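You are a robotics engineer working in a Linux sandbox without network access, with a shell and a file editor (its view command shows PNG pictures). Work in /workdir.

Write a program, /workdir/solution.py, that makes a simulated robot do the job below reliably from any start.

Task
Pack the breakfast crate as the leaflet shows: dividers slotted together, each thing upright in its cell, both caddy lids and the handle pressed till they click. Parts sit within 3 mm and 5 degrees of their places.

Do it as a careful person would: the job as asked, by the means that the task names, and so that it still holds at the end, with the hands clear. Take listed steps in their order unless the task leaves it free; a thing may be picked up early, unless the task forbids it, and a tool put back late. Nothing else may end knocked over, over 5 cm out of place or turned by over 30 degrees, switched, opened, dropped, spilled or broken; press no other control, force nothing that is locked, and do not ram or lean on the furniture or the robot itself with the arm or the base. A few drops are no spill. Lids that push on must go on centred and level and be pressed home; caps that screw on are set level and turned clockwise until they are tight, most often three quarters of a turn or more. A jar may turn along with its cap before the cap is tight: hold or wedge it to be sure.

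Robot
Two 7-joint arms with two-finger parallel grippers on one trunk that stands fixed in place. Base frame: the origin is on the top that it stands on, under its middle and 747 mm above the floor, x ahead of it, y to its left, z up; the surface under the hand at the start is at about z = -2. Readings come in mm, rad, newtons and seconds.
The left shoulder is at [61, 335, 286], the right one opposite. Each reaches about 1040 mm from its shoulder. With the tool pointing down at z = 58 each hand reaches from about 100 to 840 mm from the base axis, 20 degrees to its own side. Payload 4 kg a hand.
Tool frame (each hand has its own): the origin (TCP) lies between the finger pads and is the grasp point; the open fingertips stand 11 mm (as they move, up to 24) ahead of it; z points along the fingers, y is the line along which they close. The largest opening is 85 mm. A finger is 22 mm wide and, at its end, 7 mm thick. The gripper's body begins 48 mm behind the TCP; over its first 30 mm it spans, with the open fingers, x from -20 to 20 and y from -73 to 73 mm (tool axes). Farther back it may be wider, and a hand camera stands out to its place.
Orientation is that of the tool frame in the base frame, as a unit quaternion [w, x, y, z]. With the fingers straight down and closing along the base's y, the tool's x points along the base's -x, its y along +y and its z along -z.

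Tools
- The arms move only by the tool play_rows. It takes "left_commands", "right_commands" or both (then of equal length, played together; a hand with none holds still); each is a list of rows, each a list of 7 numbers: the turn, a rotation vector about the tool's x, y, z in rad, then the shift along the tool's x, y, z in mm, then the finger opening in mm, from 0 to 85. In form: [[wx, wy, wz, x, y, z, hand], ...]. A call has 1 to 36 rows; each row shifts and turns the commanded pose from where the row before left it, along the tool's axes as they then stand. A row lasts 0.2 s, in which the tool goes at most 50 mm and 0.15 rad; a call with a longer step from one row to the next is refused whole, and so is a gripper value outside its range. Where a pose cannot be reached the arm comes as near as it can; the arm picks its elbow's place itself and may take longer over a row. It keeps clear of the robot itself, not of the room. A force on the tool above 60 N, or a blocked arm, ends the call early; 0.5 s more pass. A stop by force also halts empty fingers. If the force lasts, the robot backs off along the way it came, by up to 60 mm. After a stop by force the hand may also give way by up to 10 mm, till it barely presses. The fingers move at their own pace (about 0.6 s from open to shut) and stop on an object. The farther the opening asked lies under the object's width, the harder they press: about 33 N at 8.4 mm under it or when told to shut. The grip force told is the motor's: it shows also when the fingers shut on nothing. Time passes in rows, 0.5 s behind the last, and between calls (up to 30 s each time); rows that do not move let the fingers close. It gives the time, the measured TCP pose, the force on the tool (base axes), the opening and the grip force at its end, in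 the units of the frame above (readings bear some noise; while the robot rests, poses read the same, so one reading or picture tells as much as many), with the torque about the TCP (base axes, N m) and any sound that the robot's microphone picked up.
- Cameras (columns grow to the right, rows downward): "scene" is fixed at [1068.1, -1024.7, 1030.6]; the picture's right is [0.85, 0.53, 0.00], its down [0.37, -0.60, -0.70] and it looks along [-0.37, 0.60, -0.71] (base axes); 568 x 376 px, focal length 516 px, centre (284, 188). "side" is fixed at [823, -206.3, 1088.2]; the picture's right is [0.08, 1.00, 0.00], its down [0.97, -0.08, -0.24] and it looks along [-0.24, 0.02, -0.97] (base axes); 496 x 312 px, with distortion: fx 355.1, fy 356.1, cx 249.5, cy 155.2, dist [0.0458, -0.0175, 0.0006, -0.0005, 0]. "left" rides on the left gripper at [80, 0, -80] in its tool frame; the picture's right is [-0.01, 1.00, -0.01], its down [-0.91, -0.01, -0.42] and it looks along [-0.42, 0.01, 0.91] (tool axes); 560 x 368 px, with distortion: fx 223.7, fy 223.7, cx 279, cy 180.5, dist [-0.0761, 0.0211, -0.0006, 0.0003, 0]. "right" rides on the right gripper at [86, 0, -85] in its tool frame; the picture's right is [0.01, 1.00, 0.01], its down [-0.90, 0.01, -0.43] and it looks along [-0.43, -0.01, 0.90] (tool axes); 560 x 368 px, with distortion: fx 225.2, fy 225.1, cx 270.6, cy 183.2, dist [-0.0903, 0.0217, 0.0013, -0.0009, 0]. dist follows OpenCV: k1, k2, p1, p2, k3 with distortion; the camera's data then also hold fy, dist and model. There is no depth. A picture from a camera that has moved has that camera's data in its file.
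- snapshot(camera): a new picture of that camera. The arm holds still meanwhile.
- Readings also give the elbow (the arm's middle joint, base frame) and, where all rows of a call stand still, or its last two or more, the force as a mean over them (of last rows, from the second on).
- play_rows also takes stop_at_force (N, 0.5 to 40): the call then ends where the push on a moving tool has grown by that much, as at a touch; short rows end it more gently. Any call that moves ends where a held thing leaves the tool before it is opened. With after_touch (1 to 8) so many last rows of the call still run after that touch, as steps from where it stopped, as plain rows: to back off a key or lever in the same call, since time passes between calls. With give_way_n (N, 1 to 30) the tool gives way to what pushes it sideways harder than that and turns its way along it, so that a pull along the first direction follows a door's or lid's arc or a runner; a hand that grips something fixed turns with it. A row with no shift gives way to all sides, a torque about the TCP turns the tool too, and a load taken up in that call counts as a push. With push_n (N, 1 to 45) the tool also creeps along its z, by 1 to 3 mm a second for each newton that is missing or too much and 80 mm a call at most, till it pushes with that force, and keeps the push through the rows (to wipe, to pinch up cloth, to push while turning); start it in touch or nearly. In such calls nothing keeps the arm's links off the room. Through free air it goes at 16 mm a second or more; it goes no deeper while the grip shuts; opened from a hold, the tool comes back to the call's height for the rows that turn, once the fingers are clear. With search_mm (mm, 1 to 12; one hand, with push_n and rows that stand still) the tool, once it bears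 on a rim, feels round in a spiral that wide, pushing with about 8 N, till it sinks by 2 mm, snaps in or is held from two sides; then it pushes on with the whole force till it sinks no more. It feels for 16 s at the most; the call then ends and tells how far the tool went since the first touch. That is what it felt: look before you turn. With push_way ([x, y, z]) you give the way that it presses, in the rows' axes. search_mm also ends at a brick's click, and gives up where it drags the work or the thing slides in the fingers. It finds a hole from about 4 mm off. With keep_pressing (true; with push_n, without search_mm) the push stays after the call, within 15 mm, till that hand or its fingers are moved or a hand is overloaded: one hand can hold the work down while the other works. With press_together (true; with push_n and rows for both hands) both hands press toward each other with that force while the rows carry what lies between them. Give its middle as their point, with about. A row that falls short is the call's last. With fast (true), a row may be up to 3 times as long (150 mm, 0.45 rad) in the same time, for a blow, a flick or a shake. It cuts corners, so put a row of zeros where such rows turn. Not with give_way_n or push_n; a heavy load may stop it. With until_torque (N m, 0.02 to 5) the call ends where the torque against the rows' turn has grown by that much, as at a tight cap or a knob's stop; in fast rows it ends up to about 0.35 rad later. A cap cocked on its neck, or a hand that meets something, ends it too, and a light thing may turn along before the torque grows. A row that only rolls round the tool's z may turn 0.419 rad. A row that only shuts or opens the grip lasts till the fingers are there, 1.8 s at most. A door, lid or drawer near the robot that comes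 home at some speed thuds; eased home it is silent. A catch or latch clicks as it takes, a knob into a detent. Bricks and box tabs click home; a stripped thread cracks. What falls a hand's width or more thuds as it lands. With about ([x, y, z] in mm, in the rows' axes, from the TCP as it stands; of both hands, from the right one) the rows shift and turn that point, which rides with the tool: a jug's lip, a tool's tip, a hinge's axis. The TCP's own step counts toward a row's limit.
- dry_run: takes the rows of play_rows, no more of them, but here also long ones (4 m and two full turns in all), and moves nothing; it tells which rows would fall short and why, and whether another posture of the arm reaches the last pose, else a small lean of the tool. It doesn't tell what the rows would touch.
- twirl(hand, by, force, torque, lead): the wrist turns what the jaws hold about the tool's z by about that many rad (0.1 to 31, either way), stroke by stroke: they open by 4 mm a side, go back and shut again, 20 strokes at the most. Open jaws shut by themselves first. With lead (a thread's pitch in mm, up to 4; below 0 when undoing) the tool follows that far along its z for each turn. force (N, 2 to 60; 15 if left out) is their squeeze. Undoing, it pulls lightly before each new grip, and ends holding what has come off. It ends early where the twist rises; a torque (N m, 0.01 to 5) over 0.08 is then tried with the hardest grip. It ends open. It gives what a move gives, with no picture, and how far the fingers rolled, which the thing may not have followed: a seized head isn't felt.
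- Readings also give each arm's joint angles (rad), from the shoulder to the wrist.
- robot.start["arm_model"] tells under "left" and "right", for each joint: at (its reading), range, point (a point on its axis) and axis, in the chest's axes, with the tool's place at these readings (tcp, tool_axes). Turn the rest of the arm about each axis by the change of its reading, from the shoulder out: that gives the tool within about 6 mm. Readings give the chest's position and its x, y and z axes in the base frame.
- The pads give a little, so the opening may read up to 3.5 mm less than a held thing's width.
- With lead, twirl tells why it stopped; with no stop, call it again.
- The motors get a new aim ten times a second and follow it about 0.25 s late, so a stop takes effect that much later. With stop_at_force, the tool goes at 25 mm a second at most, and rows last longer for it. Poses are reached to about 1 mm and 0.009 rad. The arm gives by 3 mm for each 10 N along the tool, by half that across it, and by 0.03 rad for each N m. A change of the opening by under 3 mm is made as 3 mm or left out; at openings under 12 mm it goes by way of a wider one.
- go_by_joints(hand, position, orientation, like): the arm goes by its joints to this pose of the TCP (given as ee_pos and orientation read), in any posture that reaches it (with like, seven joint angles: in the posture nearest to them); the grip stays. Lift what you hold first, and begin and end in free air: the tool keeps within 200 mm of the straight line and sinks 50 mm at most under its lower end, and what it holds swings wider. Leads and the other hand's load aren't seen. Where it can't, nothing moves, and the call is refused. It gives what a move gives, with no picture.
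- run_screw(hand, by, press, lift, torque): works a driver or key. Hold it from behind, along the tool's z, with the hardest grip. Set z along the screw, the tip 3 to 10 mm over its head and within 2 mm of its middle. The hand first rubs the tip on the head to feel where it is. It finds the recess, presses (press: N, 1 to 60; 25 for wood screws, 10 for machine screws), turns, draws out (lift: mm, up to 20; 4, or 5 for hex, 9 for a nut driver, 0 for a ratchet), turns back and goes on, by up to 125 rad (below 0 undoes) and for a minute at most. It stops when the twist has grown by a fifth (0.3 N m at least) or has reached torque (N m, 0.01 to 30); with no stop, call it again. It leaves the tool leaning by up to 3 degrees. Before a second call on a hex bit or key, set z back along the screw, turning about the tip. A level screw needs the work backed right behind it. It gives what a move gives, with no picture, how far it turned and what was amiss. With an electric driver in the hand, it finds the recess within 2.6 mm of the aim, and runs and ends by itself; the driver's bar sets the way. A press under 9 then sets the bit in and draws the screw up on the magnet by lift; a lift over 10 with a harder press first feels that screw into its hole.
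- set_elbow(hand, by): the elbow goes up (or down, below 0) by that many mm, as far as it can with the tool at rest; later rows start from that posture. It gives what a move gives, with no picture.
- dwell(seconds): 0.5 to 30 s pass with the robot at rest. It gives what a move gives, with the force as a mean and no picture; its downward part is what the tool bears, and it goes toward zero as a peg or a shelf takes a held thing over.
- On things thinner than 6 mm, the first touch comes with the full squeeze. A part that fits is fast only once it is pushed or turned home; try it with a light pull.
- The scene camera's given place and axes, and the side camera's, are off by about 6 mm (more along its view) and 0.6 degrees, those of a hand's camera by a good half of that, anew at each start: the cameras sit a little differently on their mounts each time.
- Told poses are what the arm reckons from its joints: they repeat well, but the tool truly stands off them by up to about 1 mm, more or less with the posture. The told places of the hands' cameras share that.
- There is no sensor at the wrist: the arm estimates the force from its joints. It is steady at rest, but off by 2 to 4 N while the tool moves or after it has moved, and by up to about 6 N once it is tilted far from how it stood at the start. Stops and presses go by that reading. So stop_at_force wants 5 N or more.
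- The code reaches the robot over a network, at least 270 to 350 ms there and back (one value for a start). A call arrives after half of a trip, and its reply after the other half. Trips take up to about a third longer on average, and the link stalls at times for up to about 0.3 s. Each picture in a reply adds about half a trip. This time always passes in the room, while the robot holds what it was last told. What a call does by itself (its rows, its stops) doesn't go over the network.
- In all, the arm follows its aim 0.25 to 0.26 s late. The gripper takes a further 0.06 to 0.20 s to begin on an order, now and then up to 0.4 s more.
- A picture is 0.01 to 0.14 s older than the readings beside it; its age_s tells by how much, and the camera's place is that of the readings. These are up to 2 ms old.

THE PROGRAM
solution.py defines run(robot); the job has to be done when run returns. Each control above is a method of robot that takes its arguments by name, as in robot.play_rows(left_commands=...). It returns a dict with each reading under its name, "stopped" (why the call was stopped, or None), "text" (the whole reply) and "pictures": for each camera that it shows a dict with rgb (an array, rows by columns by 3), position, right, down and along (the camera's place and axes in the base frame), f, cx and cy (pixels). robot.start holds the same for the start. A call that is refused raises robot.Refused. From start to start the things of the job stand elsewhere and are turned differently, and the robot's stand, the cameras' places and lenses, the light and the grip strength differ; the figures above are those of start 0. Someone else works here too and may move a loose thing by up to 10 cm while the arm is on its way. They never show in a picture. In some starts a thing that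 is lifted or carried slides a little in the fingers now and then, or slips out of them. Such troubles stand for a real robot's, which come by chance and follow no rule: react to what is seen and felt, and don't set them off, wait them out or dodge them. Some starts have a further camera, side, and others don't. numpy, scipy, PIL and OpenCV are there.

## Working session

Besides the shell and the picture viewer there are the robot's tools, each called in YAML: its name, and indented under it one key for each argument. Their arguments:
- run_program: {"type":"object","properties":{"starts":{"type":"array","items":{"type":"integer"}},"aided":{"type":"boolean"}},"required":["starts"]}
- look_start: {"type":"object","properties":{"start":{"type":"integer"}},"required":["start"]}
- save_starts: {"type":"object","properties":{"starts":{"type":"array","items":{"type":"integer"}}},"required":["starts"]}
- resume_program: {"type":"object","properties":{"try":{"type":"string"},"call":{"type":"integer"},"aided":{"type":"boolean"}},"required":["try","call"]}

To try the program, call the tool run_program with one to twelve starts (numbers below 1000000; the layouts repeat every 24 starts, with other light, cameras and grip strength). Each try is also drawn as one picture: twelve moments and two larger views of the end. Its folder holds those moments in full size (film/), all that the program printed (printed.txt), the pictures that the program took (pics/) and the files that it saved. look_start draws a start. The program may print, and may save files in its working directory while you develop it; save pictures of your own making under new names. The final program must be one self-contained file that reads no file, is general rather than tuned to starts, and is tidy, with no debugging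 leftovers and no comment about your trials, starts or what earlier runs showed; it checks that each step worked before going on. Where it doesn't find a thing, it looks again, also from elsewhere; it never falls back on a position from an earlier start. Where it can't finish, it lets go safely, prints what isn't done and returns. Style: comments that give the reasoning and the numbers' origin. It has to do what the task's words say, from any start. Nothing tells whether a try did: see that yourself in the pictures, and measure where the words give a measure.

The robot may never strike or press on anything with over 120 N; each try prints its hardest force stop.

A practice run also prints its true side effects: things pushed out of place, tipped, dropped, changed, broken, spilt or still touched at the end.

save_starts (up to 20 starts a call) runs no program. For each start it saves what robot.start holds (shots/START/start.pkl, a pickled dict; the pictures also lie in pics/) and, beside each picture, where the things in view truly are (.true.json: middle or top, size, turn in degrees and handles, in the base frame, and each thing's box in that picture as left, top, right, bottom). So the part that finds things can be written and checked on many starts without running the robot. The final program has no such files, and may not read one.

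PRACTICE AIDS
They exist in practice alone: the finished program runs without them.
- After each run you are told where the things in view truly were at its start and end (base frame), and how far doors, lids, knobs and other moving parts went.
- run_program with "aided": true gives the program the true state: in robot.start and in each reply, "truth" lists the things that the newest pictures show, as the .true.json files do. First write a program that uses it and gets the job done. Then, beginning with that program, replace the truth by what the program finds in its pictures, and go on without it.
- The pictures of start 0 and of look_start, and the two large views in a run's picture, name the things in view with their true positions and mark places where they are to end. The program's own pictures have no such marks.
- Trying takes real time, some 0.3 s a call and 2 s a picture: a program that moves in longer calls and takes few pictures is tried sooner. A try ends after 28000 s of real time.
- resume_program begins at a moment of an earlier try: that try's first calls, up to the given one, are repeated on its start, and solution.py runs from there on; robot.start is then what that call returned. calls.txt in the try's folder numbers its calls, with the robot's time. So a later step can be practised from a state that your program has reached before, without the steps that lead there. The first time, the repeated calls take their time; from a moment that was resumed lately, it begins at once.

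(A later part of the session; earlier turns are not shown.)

```bash
cd /workdir && cat src/c_view.py
```

```text
# ----------------------------------------------------------------------------------------------
# Pictures, and the fitting of a known shape to the edges in them
# ----------------------------------------------------------------------------------------------

CLEAR_EDGE = 0.05       # a slope of the tones (per pixel) that is surely an edge: five times the grain


def tones_of(rgb):
    """Brightness and two colour differences, on a log scale so that shade changes them little."""
    # The offset of 25 grey levels keeps the grain of dark parts small. Colour counts about twice as
    # much as brightness, since shadows and wood grain have next to none.
    mix = np.array([[1 / 3, 1 / 3, 1 / 3], [1.2, -1.2, 0], [0.5, 0.5, -1.0]], np.float32)
    return np.log(np.asarray(rgb, np.float32) + 25) @ mix.T


def orientations(tones):
    """Edges as strength (0 to 1) times cosine and sine of twice their normal's angle from the first axis."""
    gx, gy = np.gradient(tones, axis=(0, 1))
    field = np.stack([(gx * gx - gy * gy).sum(-1), 2 * (gx * gy).sum(-1)], -1)
    return field / (norm(field)[..., None] + CLEAR_EDGE ** 2)


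class Mount:
    """How a camera truly sits against its told place: a small pose in the camera's own axes."""

    def __init__(self):
        self.error, self.white = Pose(), np.ones(3)


class View:
    """One picture with its camera. `cover` holds those parts of the robot that may be in the way."""

    def __init__(self, picture, mount, cover):
        self.mount = mount
        self.told = Pose(np.array([picture["right"], picture["down"], picture["along"]], float).T,
                         picture["position"])
        self.cover = cover.only(cover.distances(self.told.p[None])[:, 0] > 25)      # but for its own housing
        self.focal = vec(picture["f"], picture.get("fy", picture["f"]))
        self.centre = vec(picture["cx"], picture["cy"]) - 0.5
        self.lens = np.array(picture.get("dist", np.zeros(5)), float)
        self.rgb = np.asarray(picture["rgb"], np.uint8)
        self.size = vec(*self.rgb.shape[1::-1])

    @property
    def pose(self):
        return self.told * self.mount.error

    def smooth(self):
        return cv2.GaussianBlur(self.rgb.astype(np.float32), (0, 0), 0.6)

    def field(self):
        return orientations(tones_of(self.smooth))

    def open(self):
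        """1 where a pixel shows the room, 0 where it shows the robot."""
        width, height = self.size.astype(int)
        pixels = np.stack(np.meshgrid(np.arange(3.5, width, 8), np.arange(3.5, height, 8)), -1)
        far = self.pose.p + 2500 * self.rays(pixels.reshape(-1, 2))
        free = ~self.cover.hides(far, self.pose.p, 3).reshape(pixels.shape[:2])
        return cv2.resize(free.astype(np.uint8), (width, height), interpolation=cv2.INTER_NEAREST)

    def rays(self, pixels):
        matrix = np.array([[self.focal[0], 0, self.centre[0]], [0, self.focal[1], self.centre[1]], [0, 0, 1]])
        flat = cv2.undistortPoints(np.array(pixels, float)[:, None], matrix, self.lens)[:, 0]
        return unit(np.column_stack([flat, np.ones(len(flat))])) @ self.pose.R.T

    def project(self, points):
        """Pixels of the points, and whether they lie in the picture."""
        q = self.pose.local(points)
        depth = np.maximum(q[..., 2], 1)
        x, y = q[..., 0] / depth, q[..., 1] / depth
        k1, k2, p1, p2, k3 = self.lens
        r = np.minimum(x * x + y * y, 4)
        radial = 1 + r * (k1 + r * (k2 + r * k3)) + 2 * (p1 * y + p2 * x)
        u = (x * radial + p2 * r) * self.focal[0] + self.centre[0]
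        v = (y * radial + p1 * r) * self.focal[1] + self.centre[1]
        inside = (depth > 15) & (r < 4) & (u > 3) & (u < self.size[0] - 4) & (v > 3) & (v < self.size[1] - 4)
        return np.stack([u, v], -1), inside

    def sees(self, points, others=None):
        seen = self.project(points)[1]
        seen[seen] = ~self.cover.hides(points[seen], self.pose.p, 2.5)
        if others is not None:
            seen[seen] = ~others.hides(points[seen], self.pose.p, -0.5)
        return seen

    def sample(self, pixels, image=None):
        """The picture at a table of pixels. OpenCV takes tables of 1 to 32767 rows."""
        if not pixels.size:
            return np.zeros(pixels.shape[:2] + (3,))
        return np.concatenate([cv2.remap(self.smooth if image is None else image, np.float32(pixels[k:k + 30000]), None,
                                         cv2.INTER_LINEAR, borderMode=cv2.BORDER_REPLICATE)
                               for k in range(0, len(pixels), 30000)])


class Edges:
    """The edges that one view shows within `reach` mm of the outline of a body."""

    def __init__(self, body, view, others, reach):
        points, tangents, lighter = body.outline(view.pose.p)
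        seen = view.sees(points, others)
        self.view, self.points, self.count = view, points[seen], int(seen.sum())
        if not self.count:
            return
        nearby = view.project(self.points[:, None] + 0.1 * np.eye(4, 3))[0]
        self.pixels, flow = nearby[:, 3], (nearby[:, :3] - nearby[:, 3:]) / 0.1
        along = unit((flow * tangents[seen, :, None]).sum(1))
        across = along[:, ::-1] * (1, -1)
        self.gain = (flow * across[:, None]).sum(-1)       # pixels across the edge for each mm moved
        limit = np.clip(reach * norm(self.gain), 2, 24)[:, None]
        steps = np.arange(-np.ceil(limit.max()) - 1.5, np.ceil(limit.max()) + 1.6, 0.5)
        line = self.pixels[:, None] + steps[:, None] * across[:, None]
        before, on, after = (view.sample(line + k * along[:, None]) for k in (-1.2, 0, 1.2))
        profile = (before + on + after) / 3
        # An edge lies where the plain grey levels are steepest; the log scale would pull it to the dark side.
        slope = norm(profile[:, 2:] - profile[:, :-2])
        left, mid, right = slope[:, :-2], slope[:, 1:-1], slope[:, 2:]
        offset = steps[2:-2] + 0.25 * (right - left) / np.maximum(2 * mid - left - right, 1e-6)
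        peak = (mid >= left) & (mid > right) & (np.abs(offset) <= limit)
        # What changes along the outline as well is texture or another thing's edge, not this one's.
        tones = tones_of(profile)
        rise = tones[:, 3:-1] - tones[:, 1:-3]
        drift = norm(tones_of(after) - tones_of(before))[:, 2:-2] / 2.4
        contrast = np.where(peak, np.maximum(norm(rise) - 1.5 * drift, 0), 0)
        strength = contrast ** 2 / (contrast ** 2 + (CLEAR_EDGE / 2) ** 2)
        strength[rise[..., 0] * (self.gain * lighter[seen]).sum(1)[:, None] < 0] *= 0.2
        best = (strength * contrast ** 0.3 * (1 - 0.6 * np.minimum((offset / limit) ** 2, 1))).argmax(1)
        rows = np.arange(self.count)
        self.strength = strength[rows, best]
        self.offset = np.where(self.strength > 0, offset[rows, best], 0)


def robust_step(design, offsets, strength, prior_design, prior_offsets, width):
    """Least squares in which offsets far beyond `width` pixels lose their say."""
    step = np.zeros(design.shape[1])
    for spread in (3 * width, 2 * width, width, width, width):
        weight = strength / (1 + ((offsets - design @ step) / spread) ** 2) ** 2
        step = np.linalg.solve((design.T * weight) @ design + prior_design.T @ prior_design,
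                               (design.T * weight) @ offsets + prior_design.T @ prior_offsets)
    return step


def fit(body, views, others=None, reaches=(6, 3, 1.5), free="xyzRPY", frame=None):
    """Moves a body onto its edges. `free`: shifts x y z, turns R P Y about these axes, s for size.

    The axes are those of `frame`, or the base's at the body's middle.
    """
    columns = ["xyzRPYs".index(letter) for letter in free]
    damping = np.diag(vec(0.3, 0.3, 0.3, 12, 12, 12, 60)[columns])
    for reach in reaches:
        found = [e for e in (Edges(body, view, others, reach) for view in views) if e.count]
        if not found:
            break
        views = [e.view for e in found]
        points, gain, offset, strength = (np.concatenate([getattr(e, key) for e in found])
                                          for key in ("points", "gain", "offset", "strength"))
        axes = frame or Pose(p=body.middle)
        design = np.column_stack([gain @ axes.R, cross(points - axes.p, gain) @ axes.R,
                                  (gain * (points - body.pose.p)).sum(1)])
        step = np.zeros(7)
        step[columns] = robust_step(design[:, columns], offset, strength, damping, np.zeros(len(columns)),
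                                    np.maximum(0.4 * reach * norm(gain), 0.9))
        body.pose = body.pose.turned(rot(axes.R @ step[3:6]), axes.p).shifted(axes.R @ step[:3])
        body.scale *= 1 + step[6]
    return body


def support(body, views, others=None, within=1.0):
    """The share of a body's visible outline that lies on an edge, and how many points were visible."""
    hits = count = 0
    for view in views:
        edges = Edges(body, view, others, 1.5 * within)
        if edges.count:
            width = np.maximum(within * norm(edges.gain), 1.0)
            hits += (edges.strength * np.exp(-0.5 * (edges.offset / width) ** 4)).sum()
            count += edges.count
    return hits / max(count, 1), count


def edge_votes(view, points, tangents):
    """For points (tries by outline points): how well an edge runs along the tangents there, -1 to 1."""
    pixels, inside = view.project(points)
    middle = points[len(points) // 2]
    du, dv = unit(view.project(middle + 0.1 * tangents)[0] - view.project(middle)[0]).T
    field = view.sample(pixels, view.field)
    return (field[..., 0] * (du * du - dv * dv) - field[..., 1] * (2 * du * dv)) * inside


def shift_search(body, views, reach, pitch, others=None, axes=np.eye(3)):
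    """Tries a body at all shifts within `reach` along the three axes and leaves it at the best."""
    counts = itertools.product(*(range(-int(r / pitch), int(r / pitch) + 1) for r in reach))
    shifts = pitch * np.array(list(counts)) @ axes.T
    score = -1e-6 * norm(shifts)
    for view in views:
        points, tangents, _ = body.outline(view.pose.p)
        seen = np.flatnonzero(view.sees(points, others))[::1 + len(points) // 80]
        if len(seen):
            score += np.maximum(edge_votes(view, points[seen] + shifts[:, None], tangents[seen]), 0).sum(1)
    body.pose = body.pose.shifted(shifts[score.argmax()])
    return body


def finger_view(views, camera):
    """The mean of one hand's pictures, in its tool frame: the open fingers stay sharp, the room blurs.

    The camera's mount is shifted so that the pads lie where they are known to be.
    """
    last = views[-1]
    picture = dict(rgb=np.mean([view.rgb for view in views], 0), position=camera.p, right=camera.x, down=camera.y,
                   along=camera.z, f=last.focal[0], fy=last.focal[1], cx=last.centre[0] + 0.5,
                   cy=last.centre[1] + 0.5, dist=last.lens)
    view = View(picture, last.mount, Solids.join([]))
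    pads = shift_search(Body("pads", PADS, Pose(), 1.0), [view], (13, 13, 13), 1.3)
    fit(pads, [view], reaches=(1.5, 1), free="xyz")
    view.mount.error = view.mount.error * Pose(p=-pads.pose.p @ camera.R)
    return view


def calibrate(crate, views, finger_views, reaches=(3, 2, 1.5, 1.5)):
    """Fits the crate and the cameras' mounts together.

    The fingers tell where a camera sits. An error in its aim turns with the wrist while the crate
    stays, so pictures from several turns of the wrist tell that. The priors are the told 3.5 mm and
    0.35 degrees, taken three times as firmly because neighbouring edge points err together.
    """
    mounts = [view.mount for view in finger_views]
    pads = Body("pads", PADS, Pose(), 1.0)
    firmness = 3 / vec(3.5, 3.5, 3.5, *[0.35 * DEG] * 3)
    prior = np.diag(np.concatenate([vec(0.1, 0.1, 0.1, 5, 30)] + [firmness] * len(mounts)))
    for reach in reaches:
        found = [Edges(crate, view, None, reach) for view in views] + [Edges(pads, v, None, 1) for v in finger_views]
        found = [e for e in found if e.count]
        blocks = []
        for e in found:
            camera, arm = e.view.pose, e.points - crate.pose.p
            block = np.zeros((e.count, len(prior)))
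            if e.view not in finger_views:
                block[:, :5] = np.column_stack([e.gain, cross(arm, e.gain)[:, 2], (e.gain * arm).sum(1)])
            first = 5 + 6 * mounts.index(e.view.mount)
            block[:, first:first + 3] = -e.gain @ camera.R
            block[:, first + 3:first + 6] = -cross(e.points - camera.p, e.gain) @ camera.R
            blocks.append(block)
        now = np.concatenate([np.zeros(5)] + [np.r_[m.error.p, rotvec(m.error.R)] for m in mounts])
        step = robust_step(np.concatenate(blocks), np.concatenate([e.offset for e in found]),
                           np.concatenate([e.strength for e in found]), prior, -prior @ now, max(0.4 * reach, 0.9))
        crate.pose = crate.pose.turned(rot(step[3] * UP), crate.pose.p).shifted(step[:3])
        crate.scale *= 1 + step[4]
        for mount, change in zip(mounts, step[5:].reshape(-1, 6)):
            mount.error = mount.error * Pose(rot(change[3:]), change[:3])
```

```bash
cd /workdir && cat src/d_shapes.py src/e_find.py
```

```text
# ----------------------------------------------------------------------------------------------
# The parts of the kit. Their measures were read off close pictures; the whole kit comes a few
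# percent larger or smaller, and that one factor is measured on the crate.
# ----------------------------------------------------------------------------------------------

def dotted(pieces, pitch, width):
    """Points along straight pieces, each given as (start, end, further numbers): point, direction, numbers."""
    rows = [np.zeros((0, 6 + width))]
    for a, b, first, last in pieces:
        a, b = vec(*a), vec(*b)
        count = max(round(norm(b - a) / pitch), 1)
        ends = np.r_[a, unit(b - a), first], np.r_[b, unit(b - a), last]
        rows.append(np.linspace(*ends, 2 * count + 1)[1::2])
    return np.split(np.concatenate(rows), (3, 6), 1)


class Shape:
    """Solids and what outlines them: `lines` that always show (start, end and maybe the lighter side),
    `corners` that count only against the background (start, end, the two faces' normals), and `cones`
    (start, end, their radii)."""

    def __init__(self, solids, lines=(), corners=(), cones=(), height=0.0, half=0.0, pitch=5):
        self.solids, self.height, self.half = Solids.join(solids), height, half
        self.lines = dotted([(a, b, *(side or [np.zeros(3)]) * 2) for a, b, *side in lines], pitch, 3)
        self.corners = dotted([(a, b, np.r_[m, n], np.r_[m, n]) for a, b, m, n in corners], pitch, 6)
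        slopes = [(r1 - r0) / norm(vec(*b) - a) for a, b, r0, r1 in cones]
        self.cones = dotted([(a, b, (r0, k), (r1, k)) for (a, b, r0, r1), k in zip(cones, slopes)], pitch, 2)

    def cloud(self):
        return self.solids.surface(12)

    def outline(self, eye):
        """Points, tangents and lighter sides of the edges, and of the cones where the sight grazes them."""
        centre, axis, numbers = self.cones
        radius, slope = numbers[:, :1], numbers[:, 1:]
        along = ((eye - centre) * axis).sum(1, keepdims=True)
        facing = eye - centre - along * axis
        cosine = (radius + slope * along) / (norm(facing)[:, None] + 1e-9)
        grazed = np.abs(cosine[:, 0]) < 0.95
        points, tangents, normals = self.corners
        contour = ((eye - points) * normals[:, :3]).sum(1) * ((eye - points) * normals[:, 3:]).sum(1) < 0
        parts = [self.lines, [v[contour] for v in (points, tangents, 0 * points)]]
        for side in (-1, 1):
            out = unit(cosine * facing + side * np.sqrt(np.maximum(1 - cosine ** 2, 0)) * cross(axis, facing))
            parts.append([v[grazed] for v in (centre + radius * out, unit(axis + slope * out), 0 * out)])
        return [np.concatenate(column) for column in zip(*parts)]


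class Body:
    """A shape at a place. Its origin is the middle of its underside, its z is up when it stands."""

    def __init__(self, name, shape, pose, scale):
        self.name, self.shape, self.pose, self.scale = name, shape, pose, scale

    def at(self, pose):
        return Body(self.name, self.shape, pose, self.scale)

    def point(self, *local):
        return self.pose(vec(*local) * self.scale)

    @property
    def height(self):
        return self.shape.height * self.scale

    @property
    def middle(self):
        return self.point(0, 0, self.shape.height / 2)

    @property
    def top(self):
        return self.point(0, 0, self.shape.height)

    @property
    def tilt(self):
        return angle_between(self.pose.z, UP)

    @property
    def solids(self):
        return self.shape.solids.placed(self.pose, self.scale)

    def outline(self, eye):
        eye = self.pose.local(eye) / self.scale
        points, tangents, lighter = self.shape.outline(eye)
        seen = ~self.shape.solids.hides(points, eye, -0.4)
        return self.pose(points[seen] * self.scale), tangents[seen] @ self.pose.R.T, lighter[seen] @ self.pose.R.T


def chain(corners):
    return list(zip(corners, corners[1:]))


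def rectangle(x, y, z):
    return chain([(-x, -y, z), (x, -y, z), (x, y, z), (-x, y, z), (-x, -y, z)])


def ring(radius, z, count=24):
    return chain([radius / np.cos(np.pi / count) * level(a) + z * UP for a in np.linspace(0, 2 * np.pi, count + 1)])


class Lathe(Shape):
    """A round thing, from its profile of (radius, height). `plain` are heights that show its own colour,
    `lettering` is the height of its printed name."""

    def __init__(self, profile, plain, lettering=0.0, rings=()):
        cones = [(z0 * UP, z1 * UP, r0, r1) for (r0, z0), (r1, z1) in chain(profile) if z1 - z0 > 3]
        solids = [Solids.rod(a, b, min(r0, r1)) for a, b, r0, r1 in cones]
        solids += [Solids.rod(a, a + t * (b - a), r0 + t * (r1 - r0))
                   for a, b, r0, r1 in cones if r0 - r1 > 3 for t in (0.2, 0.45, 0.7)]
        lines = [piece for circle in (profile[0], profile[-1], *rings) for piece in ring(*circle)]
        super().__init__(solids, lines, cones=cones, height=profile[-1][1])
        self.profile, self.plain, self.lettering = np.array(profile), plain, lettering
        self.radius = self.profile[:, 0].max()

    def radius_at(self, z):
        return np.interp(z, self.profile[:, 1], self.profile[:, 0])


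BOTTLE = Lathe([(20.7, 1), (21.3, 3), (21.5, 74.5), (12, 101.5), (14.6, 102), (14.4, 114)], (12, 30, 82), 58)
TUBE = Lathe([(21.2, 0.5), (21.6, 92)], (15, 45, 80), 67)
CADDY = Lathe([(20.8, 0), (20.8, 33), (21.4, 35), (21.4, 65), (19.5, 67), (19, 77)], (10, 25, 40), 57)
JAR = Lathe([(20.8, 1.5), (21.4, 4), (21.4, 49), (20.5, 52), (20.3, 65)], (9, 46, 58), 32, [(21.6, 17), (21.6, 41)])
SHAKER = Lathe([(19.8, 0.4), (20.4, 30), (20.4, 54), (19.7, 67), (15.5, 72)], (10, 22, 60), 44, [(19.7, 67)])
LID = Lathe([(21.5, 0), (21.5, 14.2)], (8,))

# The crate's frame: x points to its front, away from the leaflet, y to the side where the dividers wait.
FLOOR, RIM, DIVIDER_HEIGHT = 6.0, 38.0, 44.0
BOARD_X, BOARD_Y, BOARD_THICKNESS = (-114, 182), (-404, 404), 9.0
HANDLE_SPAN, HANDLE_BAR = 131.5, 123.2


def crate_shape(inner_x=88.6, inner_y=118.6, wall=7.8):
    outer_x, outer_y = inner_x + wall, inner_y + wall
    solids = [Solids.box((-outer_x, outer_x), (-outer_y, outer_y), (0, FLOOR))]
    lines = rectangle(outer_x, outer_y, 0)
    for s in (-1, 1):
        solids += [Solids.box((s * inner_x, s * outer_x), (-outer_y, outer_y), (0, RIM)),
                   Solids.box((-outer_x, outer_x), (s * inner_y, s * outer_y), (0, RIM))]
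        lines += [((s * inner_x, y - 20, RIM), (s * inner_x, y + 20, RIM), s * EX) for y in (-90, -30, 30, 90)]
        lines += [((x - 20, s * inner_y, RIM), (x + 20, s * inner_y, RIM), s * EY) for x in (-60, 0, 60)]
        lines += [((s * outer_x, -outer_y, RIM), (s * outer_x, outer_y, RIM), -EX * (s > 0)),
                  ((-outer_x, s * outer_y, RIM), (outer_x, s * outer_y, RIM), -s * EY)]
    return Shape(solids, lines, height=RIM)


def divider_shape(half, slots, slot_z):
    """A board on edge, along its x. Its slots open at the height `slot_z`."""
    top = DIVIDER_HEIGHT
    stops = [-half + 3] + [x + k for x in slots for k in (-5, 5)] + [half - 3]
    corners = []
    for s in (-1, 1):
        for z, out in ((0, -UP), (top, UP)):
            ends = stops if z == slot_z else (stops[0], stops[-1])
            corners += [((a, 2 * s, z), (b, 2 * s, z), s * EY, out) for a, b in zip(ends[::2], ends[1::2])]
        corners += [((k * half, 2 * s, 3), (k * half, 2 * s, top - 2), s * EY, k * EX) for k in (-1, 1)]
        corners += [((s * half, -1, top), (s * half, 1, top), s * EX, UP)] * 3
    return Shape([Solids.box((-half, half), (-2, 2), (0, top))], corners=corners, height=top, half=half)


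def handle_shape():
    """A round bar along x on two flat legs."""
    top = HANDLE_BAR + 8
    solids, corners = [Solids.rod((-HANDLE_SPAN, 0, HANDLE_BAR), (HANDLE_SPAN, 0, HANDLE_BAR), 8)], []
    for x in (-HANDLE_SPAN, HANDLE_SPAN):
        solids.append(Solids.box((x - 1.5, x + 1.5), (-8, 8), (0, top)))
        for k in (-1, 1):
            face = x + 1.5 * k
            corners += [((face, 8 * s, 6), (face, 8 * s, top), k * EX, s * EY) for s in (-1, 1)]
            corners += [((face, -7, z), (face, 7, z), k * EX, out) for z, out in ((0, -UP), (top, UP))]
    return Shape(solids, corners=corners, cones=[((-122, 0, HANDLE_BAR), (122, 0, HANDLE_BAR), 8, 8)],
                 height=top, half=HANDLE_SPAN)


def leaflet_shape(half=196, length=280):
    """A card that leans back at 60 degrees from its lower edge, with its prop behind it."""
    lean = Pose(rot(-30 * DEG * EY))
    corners = lean([(0, -half, 0), (0, half, 0), (0, half, length), (0, -half, length), (0, -half, 0)])
    inward = [unit(lean((0, 0, length / 2)) - (a + b) / 2) for a, b in chain(corners)]
    return Shape([Solids.box((-60, 0), (-half, half), (0, length)).placed(lean),
                  Solids.box((-200, -100), (-half, half), (0, 170))],
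                 [(a, b, side) for (a, b), side in zip(chain(corners), inward)], pitch=10)


def pads_shape(opening=85.2):
    w, tip = opening / 2, tip_reach(opening)
    lines = []
    for side in (-1, 1):
        lines += [((-7, side * w, tip), (7, side * w, tip)),
                  ((11, side * (w + 2), tip - 37.5), (11, side * (w + 6), tip - 37.5))]
        lines += [((x, side * y, tip - 4), (x, side * y, tip - 36)) for x, y in ((-11, w), (11, w + 1), (11, w + 6.6))]
    return Shape([], lines, pitch=1)


CRATE, HANDLE, LEAFLET, PADS = crate_shape(), handle_shape(), leaflet_shape(), pads_shape()
LONG, SHORT = divider_shape(118, (-60, 0, 60), DIVIDER_HEIGHT), divider_shape(88, (-30, 30), 0)
# ----------------------------------------------------------------------------------------------
# Finding things without a first guess
# ----------------------------------------------------------------------------------------------

def grid_points(frame, xs, ys, z=0.0):
    x, y = np.meshgrid(xs, ys, indexing="ij")
    return frame(np.stack([x, y, np.full(x.shape, z)], -1))


def edge_field(views, points):
    """Edges in a plane of grid points, as a mean over the views: strength times e^(2i direction).

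    Edges that truly lie in the plane fall on the same cells in every view; others are smeared out.
    """
    total, count = np.zeros(points.shape[:2] + (2,), np.float32), np.zeros(points.shape[:2], np.float32)
    for view in views:
        pixels, seen = view.project(points)
        seen &= view.sample(pixels, view.open) > 0.5
        total += seen[..., None] * orientations(tones_of(cv2.GaussianBlur(view.sample(pixels), (0, 0), 0.7)))
        count += seen
    return total / (count[..., None] + 0.3)


def peaks(score, spacing, most, least=0.0):
    """Indices of the highest local maxima."""
    top = (score == ndimage.maximum_filter(score, spacing)) & (score > least)
    return np.argwhere(top)[np.argsort(-score[top])[:most]]


def turned_field(field, angle):
    """The field in axes turned by `angle` about the grid's middle: above 0 for edges across the new x."""
    side = len(field)
    matrix = cv2.getRotationMatrix2D(((side - 1) / 2,) * 2, -angle / DEG, 1)
    return cv2.warpAffine(field @ np.float32([np.cos(2 * angle), np.sin(2 * angle)]), matrix, (side, side))


def find_crate(views):
    """The crate, by the rectangle of its rim, anywhere in the arms' reach. None if it isn't seen."""
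    pitch, rim = 3, 44
    cells = pitch * np.arange(-190, 191)
    middle = Pose(p=(480, 0, 0))
    field = edge_field(views, grid_points(middle, cells, cells, rim))
    half_x, half_y = round(92 / pitch), round(122 / pitch)
    angles = np.arange(-90, 90, 3) * DEG
    scores = []
    for angle in angles:
        across = turned_field(field, angle)
        long, short = cv2.blur(across, (2 * half_y, 5)), cv2.blur(-across, (5, 2 * half_x))
        sides = [np.roll(long, k * half_x, 0) for k in (-1, 1)] + [np.roll(short, k * half_y, 1) for k in (-1, 1)]
        scores.append(np.prod(np.maximum(sides, 0.02), 0))
    best, which = np.max(scores, 0), np.argmax(scores, 0)
    tried = []
    for i, j in peaks(best, 7, 5):
        R = rot(angles[which[i, j]] * UP)
        crate = Body("crate", CRATE, Pose(R, middle.p + R @ vec(cells[i], cells[j], rim - 38)), 1.0)
        fit(crate, views, reaches=(8, 6, 4), free="xyzY")
        tried.append((support(crate, views, within=4)[0], crate))
    score, crate = max(tried, key=lambda pair: pair[0], default=(0, None))
    return crate if score > 0.45 else None


def sharpen_crate(crate, views):
    """The crate's true size and height. Its two rim edges are easily mixed up, so several guesses are tried."""
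    tries = []
    for scale, rise in itertools.product((0.96, 0.987, 1.013, 1.04), (-7, 0, 7)):
        guess = Body("crate", CRATE, crate.pose.shifted(rise * UP), scale)
        fit(shift_search(guess, views, (8, 8, 0), 2), views, reaches=(3, 2), free="xyzYs")
        tries.append(guess)
    return max(tries, key=lambda body: support(body, views, within=1.5)[0])
```

```bash
cd /workdir && cat src/f_round.py src/g_arm.py
```

```text
def ground(crate, points):
    """The height of the board, or beside it of the table, under the points."""
    return crate.pose.p[2] - BOARD_THICKNESS * crate.scale * (norm(past_board(crate, points)) > 0)


def past_board(crate, points):
    """The level way from the board's edge out to each point; zero over the board."""
    local = crate.pose.local(points)
    low, high = crate.scale * np.array([BOARD_X, BOARD_Y, (-1e4, 1e4)]).T
    return (local - np.clip(local, low, high)) @ crate.pose.R.T


def stroke_votes(view, pixels, strokes):
    """How well edges run along the strokes at these pixels, 0 to 1."""
    du, dv = np.moveaxis(unit(strokes), -1, 0)
    field = view.sample(pixels, view.field)
    return np.maximum(field[..., 0] * (du * du - dv * dv) - field[..., 1] * (2 * du * dv), 0) ** 2


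def mean_votes(views, centres, votes_in):
    """The mean of votes_in(view, which centres) over those views that show each centre."""
    total, count = np.zeros(len(centres)), np.zeros(len(centres))
    for view in views:
        pixels, seen = view.project(centres)
        seen[seen] = view.open[pixels[seen, 1].astype(int), pixels[seen, 0].astype(int)]
        if seen.any():
            weight = np.minimum(1, (350 / norm(centres[seen] - view.pose.p)) ** 2)      # far views tell less
            total[seen] += weight * votes_in(view, seen)
            count[seen] += weight
    return total / (count + 0.5)


def rim_votes(views, centres, axes, radius):
    """How well each circle shows."""
    turns = np.array([level(a)[:2] for a in np.arange(16) * np.pi / 8], np.float32)
    first = unit(cross(axes, EX))
    spokes = radius * np.stack([first, cross(axes, first)], 1)

    def votes_in(view, seen):
        ends = [view.project(centres[seen, None] + k * spokes[seen])[0].astype(np.float32) for k in (-1, 1)]
        middle, halves = (ends[1] + ends[0]).mean(1, keepdims=True) / 2, (ends[1] - ends[0]) / 2
        return stroke_votes(view, middle + turns @ halves, np.roll(turns, 4, 0) @ halves).mean(1)
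    return mean_votes(views, centres, votes_in)


def flank_votes(views, centres, axes, radius):
    """How well both flanks of each 40 mm length of cylinder show."""
    shares = np.linspace(0, 1, 5, dtype=np.float32)[:, None]

    def votes_in(view, seen):
        aside = radius * unit(cross(axes[seen], centres[seen] - view.pose.p))
        flanks = []
        for flank in (centres[seen] - aside, centres[seen] + aside):
            a, b = (view.project(flank + k * axes[seen])[0][:, None].astype(np.float32) for k in (-20, 20))
            flanks.append(stroke_votes(view, a + shares * (b - a), b - a).mean(1))
        return np.sqrt(flanks[0] * flanks[1])
    return mean_votes(views, centres, votes_in)


def best_apart(points, scores, spacing, most, least):
    """Indices of the best points, no two of them closer than `spacing`."""
    order = np.argsort(-scores)[:np.count_nonzero(scores > least)]
    chosen = []
    while len(order) and len(chosen) < most:
        chosen.append(order[0])
        order = order[norm(points[order] - points[order[0]]) > spacing]
    return chosen


def disc(middle, reach, pitches, angle=0.0):
    xs, ys = (np.arange(-reach, reach + 1, pitch) for pitch in pitches)
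    points = grid_points(Pose(rot(angle * UP), middle), xs, ys).reshape(-1, 3)
    return points[norm(points - middle) < reach]


def on_table(crate, points):
    """Those of the points that lie over the table, put down onto it or the board."""
    x = crate.pose.local(points)[:, 0]
    points = points[(x < 250) & (points[:, 0] > -30)]
    points[:, 2] = ground(crate, points)
    return points


def standing_guesses(shape, crate, views, middle, reach, most):
    feet = on_table(crate, disc(middle, reach, (2.5, 2.5)))
    axes = np.tile(UP, (len(feet), 1))
    if shape is LID:        # a lid that is partly on the board slopes from its edge down to the table
        out = past_board(crate, feet)
        slope = np.where(norm(out) < LID.radius, BOARD_THICKNESS / (LID.radius + norm(out)), 0) * (norm(out) > 0)
        axes = unit(axes + slope[:, None] * unit(out))
        feet[:, 2] += LID.radius * slope
    radius, height = crate.scale * shape.profile[-2 if shape is SHAKER else -1]
    scores = rim_votes(views, feet + height * axes, axes, radius)
    return [(scores[k], Pose(turn_onto(UP, axes[k]), feet[k])) for k in best_apart(feet, scores, 15, most, 0.25)]


def fallen_guesses(crate, leaflet, views, middle, reach, most):
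    """Poses somewhere along the axes of things that lie, or lean on the leaflet."""
    radius = 21 * crate.scale
    centres, axes = [], []
    for angle in np.arange(0, 360, 7.5) * DEG:
        spots = on_table(crate, disc(middle, reach, (14, 2.5), angle))
        x, y, _ = leaflet.pose.local(spots).T
        for rise in np.arange(0, 45, 13) * DEG:
            if rise and level(angle) @ leaflet.pose.x < -0.3:
                centres.append(spots[(abs(x - 20) < 45) & (abs(y) < 240)] + (radius + 35 * np.sin(rise)) * UP)
            elif not rise and angle < np.pi:
                centres.append(spots + radius * UP)
            else:
                continue
            axes.append(np.tile(np.cos(rise) * level(angle) + np.sin(rise) * UP, (len(centres[-1]), 1)))
    scores = np.concatenate([flank_votes(views, *pair, radius) for pair in zip(centres, axes)])
    centres, axes = np.concatenate(centres), np.concatenate(axes)
    return [(scores[k], Pose(turn_onto(UP, axes[k]), centres[k])) for k in best_apart(centres, scores, 30, most, 0.25)]


def find_leaflet(crate, views):
    """The leaflet stands on the table behind the crate; it is looked for at all turns up to 24 degrees."""
    tries = []
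    for angle in np.arange(-24, 25, 4) * DEG:
        guess = Body("leaflet", LEAFLET, Pose(crate.pose.R @ rot(angle * UP), crate.point(-230, -20, -6)), 1.0)
        tries.append(fit(shift_search(guess, views, (70, 120, 0), 5), views, reaches=(10, 6, 3), free="xyY"))
    best = max(tries, key=lambda body: support(body, views, within=3)[0])
    return fit(best, views, reaches=(6, 3, 2), free="xyzYs")


def skin(body, eye, heights, angles):
    """Points on the side of a round thing that faces the eye: heights by angles."""
    facing = heading(body.pose.local(eye))
    heights, out = np.array(heights, float), np.array([level(facing + a) for a in angles])
    return body.pose(body.scale * (body.shape.radius_at(heights)[:, None, None] * out + heights[:, None, None] * UP))


def plain_spots(body, eye):
    """Points at which a part shows its own colour to the eye."""
    if not isinstance(body.shape, Lathe):
        side = np.sign(body.pose.local(eye)[1])
        return np.array([body.point(x, 2 * side, body.shape.height - 8) for x in (-75, -45, -15, 15, 45, 75)])
    steep = unit(eye - body.middle) @ body.pose.z
    flank = skin(body, eye, body.shape.plain, (-0.7, 0, 0.7)).reshape(-1, 3)
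    top = np.array([body.point(*13 * level(a)[:2], body.shape.height) for a in range(6)])
    return np.vstack([flank[:9 * (abs(steep) < 0.93)], top[:6 * (steep > 0.5 and body.shape is not CADDY)]])


def colour_of(body, views, others=None):
    """A part's tones against the leaflet's white; None if none of its plain parts is in sight."""
    tones = []
    for view in views:
        points = plain_spots(body, view.pose.p)
        rgb = view.sample(view.project(points)[0][None])[0, view.sees(points, others)]
        tones += list(tones_of(rgb / view.mount.white))
    return np.median(tones, 0) if tones else None


def set_white(leaflet, views):
    """Takes a camera's colour cast and brightness from the leaflet's paper."""
    card = leaflet.pose * Pose(rot(60 * DEG * EY))
    points = grid_points(card, np.arange(-270, 0, 15), np.arange(-180, 181, 15)).reshape(-1, 3)
    rgb = np.concatenate([view.sample(view.project(points)[0][None])[0, view.sees(points)] for view in views])
    views[0].mount.white = np.percentile(rgb, 70, axis=0) / 200


# The round things: shape, and tones in white light (brightness, red against green, yellow against blue).
ROUND = {
    "milk": (BOTTLE, (5.35, 0, 0)), "orange juice": (BOTTLE, (4.8, 0.52, 0.74)),
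    "berry juice": (BOTTLE, (4.6, 0.43, -0.21)), "water": (BOTTLE, (4.85, -0.29, -0.33)),
    "tea": (CADDY, (4.45, -0.41, 0.13)), "muesli": (TUBE, (4.6, -0.72, -0.25)),
    "biscuits": (TUBE, (5.0, 0.45, 0)), "coffee": (CADDY, (4.3, 0.29, 0.37)),
    "tea lid": (LID, (4.75, -0.45, 0.16)), "coffee lid": (LID, (4.65, 0.3, 0.29)),
    "jam": (JAR, (4.6, 0.96, 0.32)), "salt": (SHAKER, (5.25, 0, 0)),
    "pepper": (SHAKER, (4.15, 0, 0)), "honey": (JAR, (4.9, 0.23, 0.97))}
WOODS = {"divider": (4.2, 0.35, 0.48), "handle": (4.75, 0.37, 0.42)}


def colour_gap(tones, name):
    """How far tones lie from a thing's own, in units of their usual spread; strong colours spread more."""
    own = vec(*ROUND[name][1] if name in ROUND else WOODS["handle" if name == "handle" else "divider"])
    return 1.5 if tones is None else norm((tones - own) / np.r_[0.25, 0.1 + 0.15 * abs(own[1:])])


def rating(body, views, others, name=None):
    """How surely the pictures show this part here: 0.6 to 0.9 where it is, mostly below 0.4 elsewhere."""
    share, count = support(body, views, others, 1.3)
    return share * count / (count + 5) - 0.02 * colour_gap(colour_of(body, views, others), name or body.name) ** 2


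def ink(body, views, height):
    """How much print there is at a height of a round thing: brightness that changes along its axis."""
    amounts = [0.0]
    for view in views:
        points = skin(body, view.pose.p, height + np.arange(-9, 10), np.linspace(-1, 1, 21))
        if abs(unit(view.pose.p - body.middle) @ body.pose.z) < 0.8 and view.sees(points[::9, 10]).all():
            light = tones_of(view.sample(view.project(points)[0]))[..., 0]
            amounts.append(np.abs(light[3:] - light[:-3]).mean())
    return sum(amounts)


def upended(body):
    return body.at(body.pose.turned(rot(np.pi * body.pose.x), body.middle))


def best_views(views, point, most):
    """The nearest of the views that show a point."""
    return sorted((v for v in views if v.sees(point[None])[0]), key=lambda v: norm(v.pose.p - point))[:most]


def settle_fallen(shape, guess, scale, views, others):
    """A shape laid along the guessed axis, at the place and with the end up that suit the pictures best."""
    body = Body("", shape, guess.shifted(-guess.z * shape.height / 2), scale)
    tries = [body] if guess.z[2] > 0.1 else [body, upended(body)]
    for body in tries:
        fit(shift_search(body, views, (0, 0, 50), 2, others, body.pose.R), views, others, (5, 3, 2))
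    body = max(tries, key=lambda b: support(b, views, others, 1.3)[0])
    if shape in (TUBE, CADDY, SHAKER) and abs(body.pose.z[2]) < 0.15:      # their ends look alike
        body = max(body, upended(body), key=lambda b: ink(b, views, shape.lettering))
    return body


def overlap(a, b):
    axis = np.linspace(a.point(0, 0, 6), a.point(0, 0, a.shape.height - 6), 8)
    return b.solids.distance(axis).min() < 10


def find_round(names, crate, leaflet, views, middle, reach, known):
    """The named round things within reach of a point, each with a rating; `known` bodies are in the way."""
    found = {}

    def in_the_way():
        return Solids.join(b.solids for b in [*known, *(body for _, body in found.values())])

    def choose(bodies, least):
        rated, others = [], in_the_way()
        for body in bodies:
            near = best_views(views, body.middle, 7)
            rated += [(rating(body, near, others, name), name, body) for name in names if ROUND[name][0] is body.shape]
        for value, name, body in sorted(rated, key=lambda entry: -entry[0]):
            taken = [*known, *(b for _, b in found.values())]
            if DEBUG and value > .3 and not any(overlap(body, other) for other in taken): DEBUG.append((name, round(value, 2), name in found, round(body.tilt / DEG)))  #DBG
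            if value > least and name not in found and not any(overlap(body, other) for other in taken):
                found[name] = value, Body(name, body.shape, body.pose, body.scale)

    def missing_shapes():
        return list(dict.fromkeys(ROUND[name][0] for name in names if name not in found))

    standing = []
    for shape in missing_shapes():
        for _, pose in standing_guesses(shape, crate, views, middle, reach, 8):
            around = ground(crate, pose.p + 15 * np.array([level(a) for a in range(6)]))
            for z in {pose.p[2]} if shape is LID else set(around):      # at the board's edge: on it or beside it
                body = Body("", shape, Pose(pose.R, (*pose.p[:2], z)), crate.scale)
                standing.append(fit(body, best_views(views, body.top, 7), in_the_way(), (5, 3, 2),
                                    "xyzRP" if shape is LID else "xy"))
    choose(standing, 0.55)
    fallen, others = [], in_the_way()
    if set(missing_shapes()) - {LID}:
        guesses = [pose for _, pose in fallen_guesses(crate, leaflet, views, middle, reach, 30)]
        for pose in [pose for pose in guesses if others.distance(pose.p) > 10][:14]:
            fallen += [settle_fallen(shape, pose, crate.scale, best_views(views, pose.p, 4), others)
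                       for shape in missing_shapes() if shape is not LID]
    choose(standing + fallen, 0.42)
    return found


def bar_guesses(views, middle, reach, half_width, halves):
    """Level bars in the plane through `middle`, by the edges on both sides: (score, half length, pose)."""
    pitch = 1.5
    cells = pitch * np.arange(-int(reach / pitch), int(reach / pitch) + 1)
    field = edge_field(views, grid_points(Pose(p=middle), cells, cells))
    aside = round(half_width / pitch)
    for angle in np.arange(-90, 90, 1.25) * DEG:
        edges = cv2.blur(-turned_field(field, angle), (1 + aside // 3 * 2, 1))
        both = np.minimum(np.roll(edges, aside, 1), np.roll(edges, -aside, 1))
        for half in halves:     # where the edges are missing a longer bar loses, where they go on it gains
            score = half * (cv2.blur(both, (1, round(2 * half / pitch))) - 0.22)
            for i, j in peaks(score, (41, 5), 8) if score.max() > 0 else ():
                yield score[i, j], half, Pose(rot(angle * UP), middle) * Pose(p=(cells[i], cells[j], 0))


def find_bars(shapes, crate, views, middle, reach, known):
    """Dividers on edge, or the handle on its legs, near a point: one for each of `shapes` at the most."""
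    scale, kinds = crate.scale, list(dict.fromkeys(shapes))
    height, half_width = (HANDLE_BAR, 9) if HANDLE in shapes else (DIVIDER_HEIGHT, 2)
    by_half = {shape.half * scale: shape for shape in kinds}
    guesses = [guess for z in crate.pose.p[2] + height * scale - vec(0, BOARD_THICKNESS)
               for guess in bar_guesses(views, vec(*middle[:2], z), reach, half_width, by_half)]
    bars = []
    for _, half, pose in sorted(guesses, key=lambda guess: -guess[0]):
        spine = pose(np.linspace((-0.7 * half, 0, -9), (0.7 * half, 0, -9), 9))
        if len(bars) < len(shapes) + 3 and Solids.join(b.solids for b in known + bars).distance(spine).min() > 9:
            bars.append(Body("handle" if HANDLE in shapes else "", by_half[half], backed(pose, height * scale), scale))
    for k, bar in enumerate(bars):
        others = Solids.join(b.solids for b in known + bars[:len(shapes)] if b is not bar)
        # Glare may hide part of a long bar, so each length is tried from either end of what was seen.
        tries = [Body(bar.name, shape, bar.pose * Pose(p=(x * scale, 0, 0)), scale) for shape in kinds
                 for x in {bar.shape.half - shape.half, 0, shape.half - bar.shape.half}]
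        for body in tries:
            fit(shift_search(body, views, (16, 2, 0), 1, others, body.pose.R), views, others, (5, 3), "xyzY")
            fit(body, views, others, (4, 2, 1.5), "xyzPY", Pose(body.pose.R, body.middle))
        bars[k] = max(tries, key=lambda b: np.prod(vec(*support(b, views, others, 1.3)) - (0.4, 0)))
        bars[k].rating = rating(bars[k], views, others)
        if DEBUG: DEBUG.append((bars[k].shape.half, round(bars[k].rating, 2)))  #DBG
    bars = sorted((bar for bar in bars if bar.rating > 0.45), key=lambda bar: -bar.rating)
    return [bar for shape in kinds for bar in [b for b in bars if b.shape is shape][:shapes.count(shape)]]
DEBUG = []  #DBG
# ----------------------------------------------------------------------------------------------
# Moving an arm
# ----------------------------------------------------------------------------------------------

FLIP = np.diag([1.0, -1, -1])


def tool_axes(way, yaw):
    """A tool that points down with its x (the camera's side) at this heading, then leans onto `way`."""
    return turn_onto(-UP, way) @ rot(yaw * UP) @ FLIP


def posture(hand, pose):
    """The arm with its elbow up: elbow, wrist, bend of the wrist and roll of the last joint."""
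    wrist = pose((0, 0, -WRIST_TO_TCP))
    span = wrist - SHOULDER[hand]
    side = unit(cross(UP, span))
    cosine = (UPPER_ARM ** 2 + span @ span - FOREARM ** 2) / (2 * UPPER_ARM * norm(span))
    elbow = SHOULDER[hand] + UPPER_ARM * rot(-side * np.arccos(np.clip(cosine, -1, 1))) @ unit(span)
    forearm = unit(wrist - elbow)
    hinge = unit(cross(forearm, pose.z))
    if hinge @ side < -0.5:
        hinge = -hinge
    return elbow, wrist, angle_between(forearm, pose.z), np.arctan2(hinge @ pose.x, -hinge @ pose.y)


def strain(hand, pose):
    """How near a pose takes the arm to an end of its range: 0 is at ease, 1 is at the end."""
    _, wrist, bend, roll = posture(hand, pose)
    span = wrist - SHOULDER[hand]
    return max(0, (norm(span) - 650) / 80, (330 - norm(span)) / 75, (160 - norm(span[:2])) / 100,
               (bend - 1.7) / 0.33, (abs(roll) - 2.2) / 0.8, (0.45 - bend) / 0.5)


def wound_yaw(hand, pose):
    """The tool's yaw, counted so that going from one value to another never passes the wrist's stop."""
    yaw = heading(turn_onto(pose.z, -UP) @ pose.x)
    _, wrist, _, roll = posture(hand, pose)
    near = heading(wrist - SHOULDER[hand]) + roll
    return near + wrap(yaw - near)


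def glide(hand, start, end, pace, swing=0.14):
    """Poses from start (left out) to end on a straight line, at most `pace` mm and `swing` rad apart."""
    distance, angle = start.gap(end)
    if angle < 0.6:
        count = int(max(distance / pace, angle / swing)) + 1
        return [start.toward(end, (k + 1) / count) for k in range(count)]
    first, last = wound_yaw(hand, start), wound_yaw(hand, end)
    leans = [rotvec(turn_onto(-UP, pose.z)) for pose in (start, end)]
    count = int(max(distance / pace, angle / swing)) + 1
    while True:
        poses = [Pose(rot(leans[0] + t * (leans[1] - leans[0])) @ rot((first + t * (last - first)) * UP) @ FLIP,
                      start.p + t * (end.p - start.p)) for t in np.linspace(0, 1, count + 1)]
        widest = max(a.gap(b)[1] for a, b in zip(poses, poses[1:]))
        if widest <= swing:
            return poses[1:]
        count = int(count * widest / swing) + 1


def clearance(poses, opening, obstacles, cargo=np.zeros((0, 3))):
    """The least room that the hand, and points that it carries, have at these poses."""
    points, margins = hand_cloud(round(opening))
    points, margins = np.vstack([points, cargo]), np.r_[margins, np.zeros(len(cargo))]
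    return min((obstacles.near(pose((20, 0, -100)), 290).distance(pose(points)) - margins).min() for pose in poses)


def raised(pose, height):
    return pose.shifted(max(height - pose.p[2], 0) * UP)


class Trouble(Exception):
    """A step did not work as planned."""


class Arm:
    def __init__(self, cell, hand):
        self.cell, self.hand = cell, hand
        self.opening = 85.0
        self.camera = self.pose.inverse() * cell.first_views[hand].told
        self.load = self.hold = None        # the body in the fingers, and its pose in the tool frame

    @property
    def pose(self):
        return tool_pose(self.cell.readings, self.hand)

    @property
    def width(self):
        return self.cell.readings[self.hand + "_gripper_width"]

    @property
    def force(self):
        return vec(*self.cell.readings[self.hand + "_ft_force"])

    @property
    def other(self):
        return self.cell.arms[HANDS[self.hand == HANDS[0]]]

    @property
    def cargo(self):
        return self.hold(self.load.shape.cloud * self.load.scale) if self.load else np.zeros((0, 3))

    def take_up(self, body):
        self.load, self.hold = body, self.pose.inverse() * body.pose

    def route(self, corners, pace=48, swing=0.14):
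        poses = [self.pose]
        for corner in corners:
            poses += glide(self.hand, poses[-1], corner, pace, swing)
        return poses[1:]

    def rows(self, poses):
        return {self.hand + "_commands": [[*map(float, (*rotvec(a.R.T @ b.R), *a.local(b.p), self.opening))]
                                          for a, b in chain([self.pose] + poses)]}

    def can(self, corners):
        try:
            text = self.cell.robot.dry_run(**self.rows(self.route(corners, 400, 0.7)))["text"]
        except self.cell.robot.Refused as e:
            print("   refused", e)  #DBG
            return False
        if "every row is in reach" not in text: print("   dry", self.hand, text[:300])  #DBG
        return "every row is in reach" in text

    def play(self, poses, **options):
        """Plays one call's worth of poses. Returns why it was stopped, if it was."""
        return self.cell.call("play_rows", **self.rows(poses), **options)["stopped"]

    def go(self, corners, pace=48, **options):
        poses = self.route(corners, pace)
        for first in range(0, len(poses), 36):
            if stopped := self.play(poses[first:first + 36], **options):
                return stopped

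    def settle(self, pose):
        """Rows count from the measured pose, so going to a pose again takes out what was left over."""
        for _ in range(2):
            distance, angle = pose.gap(self.pose)
            if distance > 0.35 or angle > 0.3 * DEG:
                self.go([pose], 15)

    def feel_to(self, pose, force=9):
        """Goes slowly, and stops at a touch. Returns whether there was one."""
        return bool(self.go([pose], 5, stop_at_force=force))

    def grip(self, opening):
        if opening != self.opening:
            self.opening = float(np.clip(opening, 0, 85))
            self.play([self.pose])

    def ways_to(self, goal, obstacles):
        """Clear ways to a pose, the lowest first: straight, over the top, or in a bow round the shoulder."""
        start, cargo = self.pose, self.cargo

        def clear(corners, margin):
            poses = [pose for a, b in chain(corners) for pose in glide(self.hand, a, b, 20, 0.15)]
            return all(strain(self.hand, pose) < 1.1 and clearance([pose], self.opening, obstacles, cargo) > margin
                       for pose in poses)

        tight = [min(clearance([pose], self.opening, obstacles, cargo) - 1, 4) for pose in (start, goal)]
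        if clear([start, goal], 18):
            yield [goal]
        low = min(start.p[2], goal.p[2])
        for bow, height in itertools.product((0, 120, 240), low + vec(0, 25, 50, 80, 120, 170, 230, 300)):
            over = [raised(start, height), raised(goal, height)]
            if bow:
                poses = glide(self.hand, *over, 20)
                middle = poses[len(poses) // 2]
                over.insert(1, middle.shifted(bow * level(heading(middle.p - SHOULDER[self.hand]))))
            if clear(over, 18) and clear([start, over[0]], tight[0]) and clear([over[-1], goal], tight[1]):
                yield [b for a, b in chain([start, *over, goal]) if max(a.gap(b)) > 1e-3]

    def travel(self, goal, then=()):
        """Goes through free air to a pose, in a posture from which the poses `then` are in reach too."""
        obstacles = Solids.join([self.cell.obstacles(self.load), arm_solids(self.cell.readings, self.other.hand)])
        for unwind in (False, True):
            if unwind:
                self.unwind()
            for corners in itertools.islice(self.ways_to(goal, obstacles), 4):
                if self.can([*corners, *then]):
                    if stopped := self.go(corners, 40):
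                        raise Trouble(stopped)
                    return
        raise Trouble("no way there")

    def unwind(self):
        """The elbow drifts round as the arm works; this brings it back on top."""
        if abs(self.cell.readings[self.hand + "_joint angles"][2]) > 0.5:
            self.go([raised(self.pose, 340)], 40)
            pose, side = self.pose, np.sign(SHOULDER[self.hand][1])
            _, wrist, bend, roll = posture(self.hand, pose)
            like = [-side * heading(wrist - SHOULDER[self.hand]), 0.4, 0, 1.4, 0, bend, -side * roll]
            try:
                self.cell.call("go_by_joints", hand=self.hand, position=pose.p.tolist(), like=[*map(float, like)],
                               orientation=np.roll(Rotation.from_matrix(pose.R).as_quat(), 1).tolist())
            except self.cell.robot.Refused:
                pass

    def park(self):
        """Out to the arm's own side, high above everything."""
        out = vec(300, 170 * np.sign(SHOULDER[self.hand][1]), 80)
        pose = Pose(tool_axes(-UP, heading(out)), SHOULDER[self.hand] + out)
        if pose.gap(self.pose)[0] > 20:
            self.travel(pose)
            self.unwind()

    def viewpoint(self, eye, target, yaw):
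        """The tool's pose that puts its camera at `eye`, aimed at `target`, the tool's x about at `yaw`."""
        along = unit(target - eye)
        right = unit(cross(along, level(yaw)))
        return Pose(np.array([right, cross(along, right), along]).T, eye) * self.camera.inverse()

    def face(self, eye, target, yaw):
        """Takes the camera as near to that viewpoint as the arm goes with ease. Returns whether it could."""
        obstacles = Solids.join([self.cell.obstacles(), arm_solids(self.cell.readings, self.other.hand)])
        choices = []
        for dx, dy, turn in itertools.product(range(-160, 161, 40), range(-160, 161, 40), range(-60, 61, 30)):
            pose = self.viewpoint(eye + (dx, dy, 0), target, yaw + turn * DEG)
            choices.append((np.hypot(dx, dy) / 50 + abs(turn) / 30 + 20 * max(0, strain(self.hand, pose) - 0.45), pose))
        choices = (pose for _, pose in sorted(choices, key=lambda pair: pair[0])
                   if clearance([pose], 85, obstacles) > 25)
        for pose in itertools.islice(choices, 0, 12, 4):
            try:
                if pose.gap(self.pose)[0] > 5:
                    self.travel(pose)
                return True
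            except Trouble:
                continue
        return False

    def look(self):
        return self.cell.snapshot(self.hand)


class Cell:
    """The robot, and what it knows of the table."""

    def __init__(self, robot):
        self.robot, self.readings = robot, robot.start
        self.mounts = {name: Mount() for name in robot.start["pictures"]}
        self.first_views = {name: View(picture, self.mounts[name], robot_solids(self.readings))
                            for name, picture in robot.start["pictures"].items()}
        self.arms = {hand: Arm(self, hand) for hand in HANDS}
        self.crate = self.leaflet = None
        self.bodies = {}
        self.clicks = 0

    def call(self, name, **arguments):
        self.readings = getattr(self.robot, name)(**arguments)
        self.clicks += self.readings["text"].count("click")
        for arm in self.arms.values():
            if arm.load:
                arm.load.pose = arm.pose * arm.hold
        return self.readings

    def snapshot(self, camera):
        picture = self.robot.snapshot(camera=camera)["pictures"][camera]
        return View(picture, self.mounts[camera], robot_solids(self.readings))

    def known(self, *but):
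        return [body for body in (self.crate, self.leaflet, *self.bodies.values()) if body and body not in but]

    def around(self, *but):
        """What may hide a thing from a camera."""
        return Solids.join(body.solids for body in self.known(*but))

    def obstacles(self, *but):
        """What a hand may run into. Before the first look round, that is all up to the handle's height."""
        solids = [self.around(*but), Solids.rod((0, 0, 0), (0, 0, 900), 30), Solids.rod((0, 0, 0), (0, 0, 20), 55)]
        for shoulder in SHOULDER.values():
            solids.append(Solids.rod(shoulder * (1, 1, 0), shoulder, 55))
        if self.crate:
            table = Solids.box((-2000, 2000), (-2000, 2000), (-500, -BOARD_THICKNESS if self.bodies else 135))
            solids += [s.placed(self.crate.pose, self.crate.scale) for s in (table, Solids.box(BOARD_X, BOARD_Y, (-50, 0)))]
        return Solids.join(solids)
```

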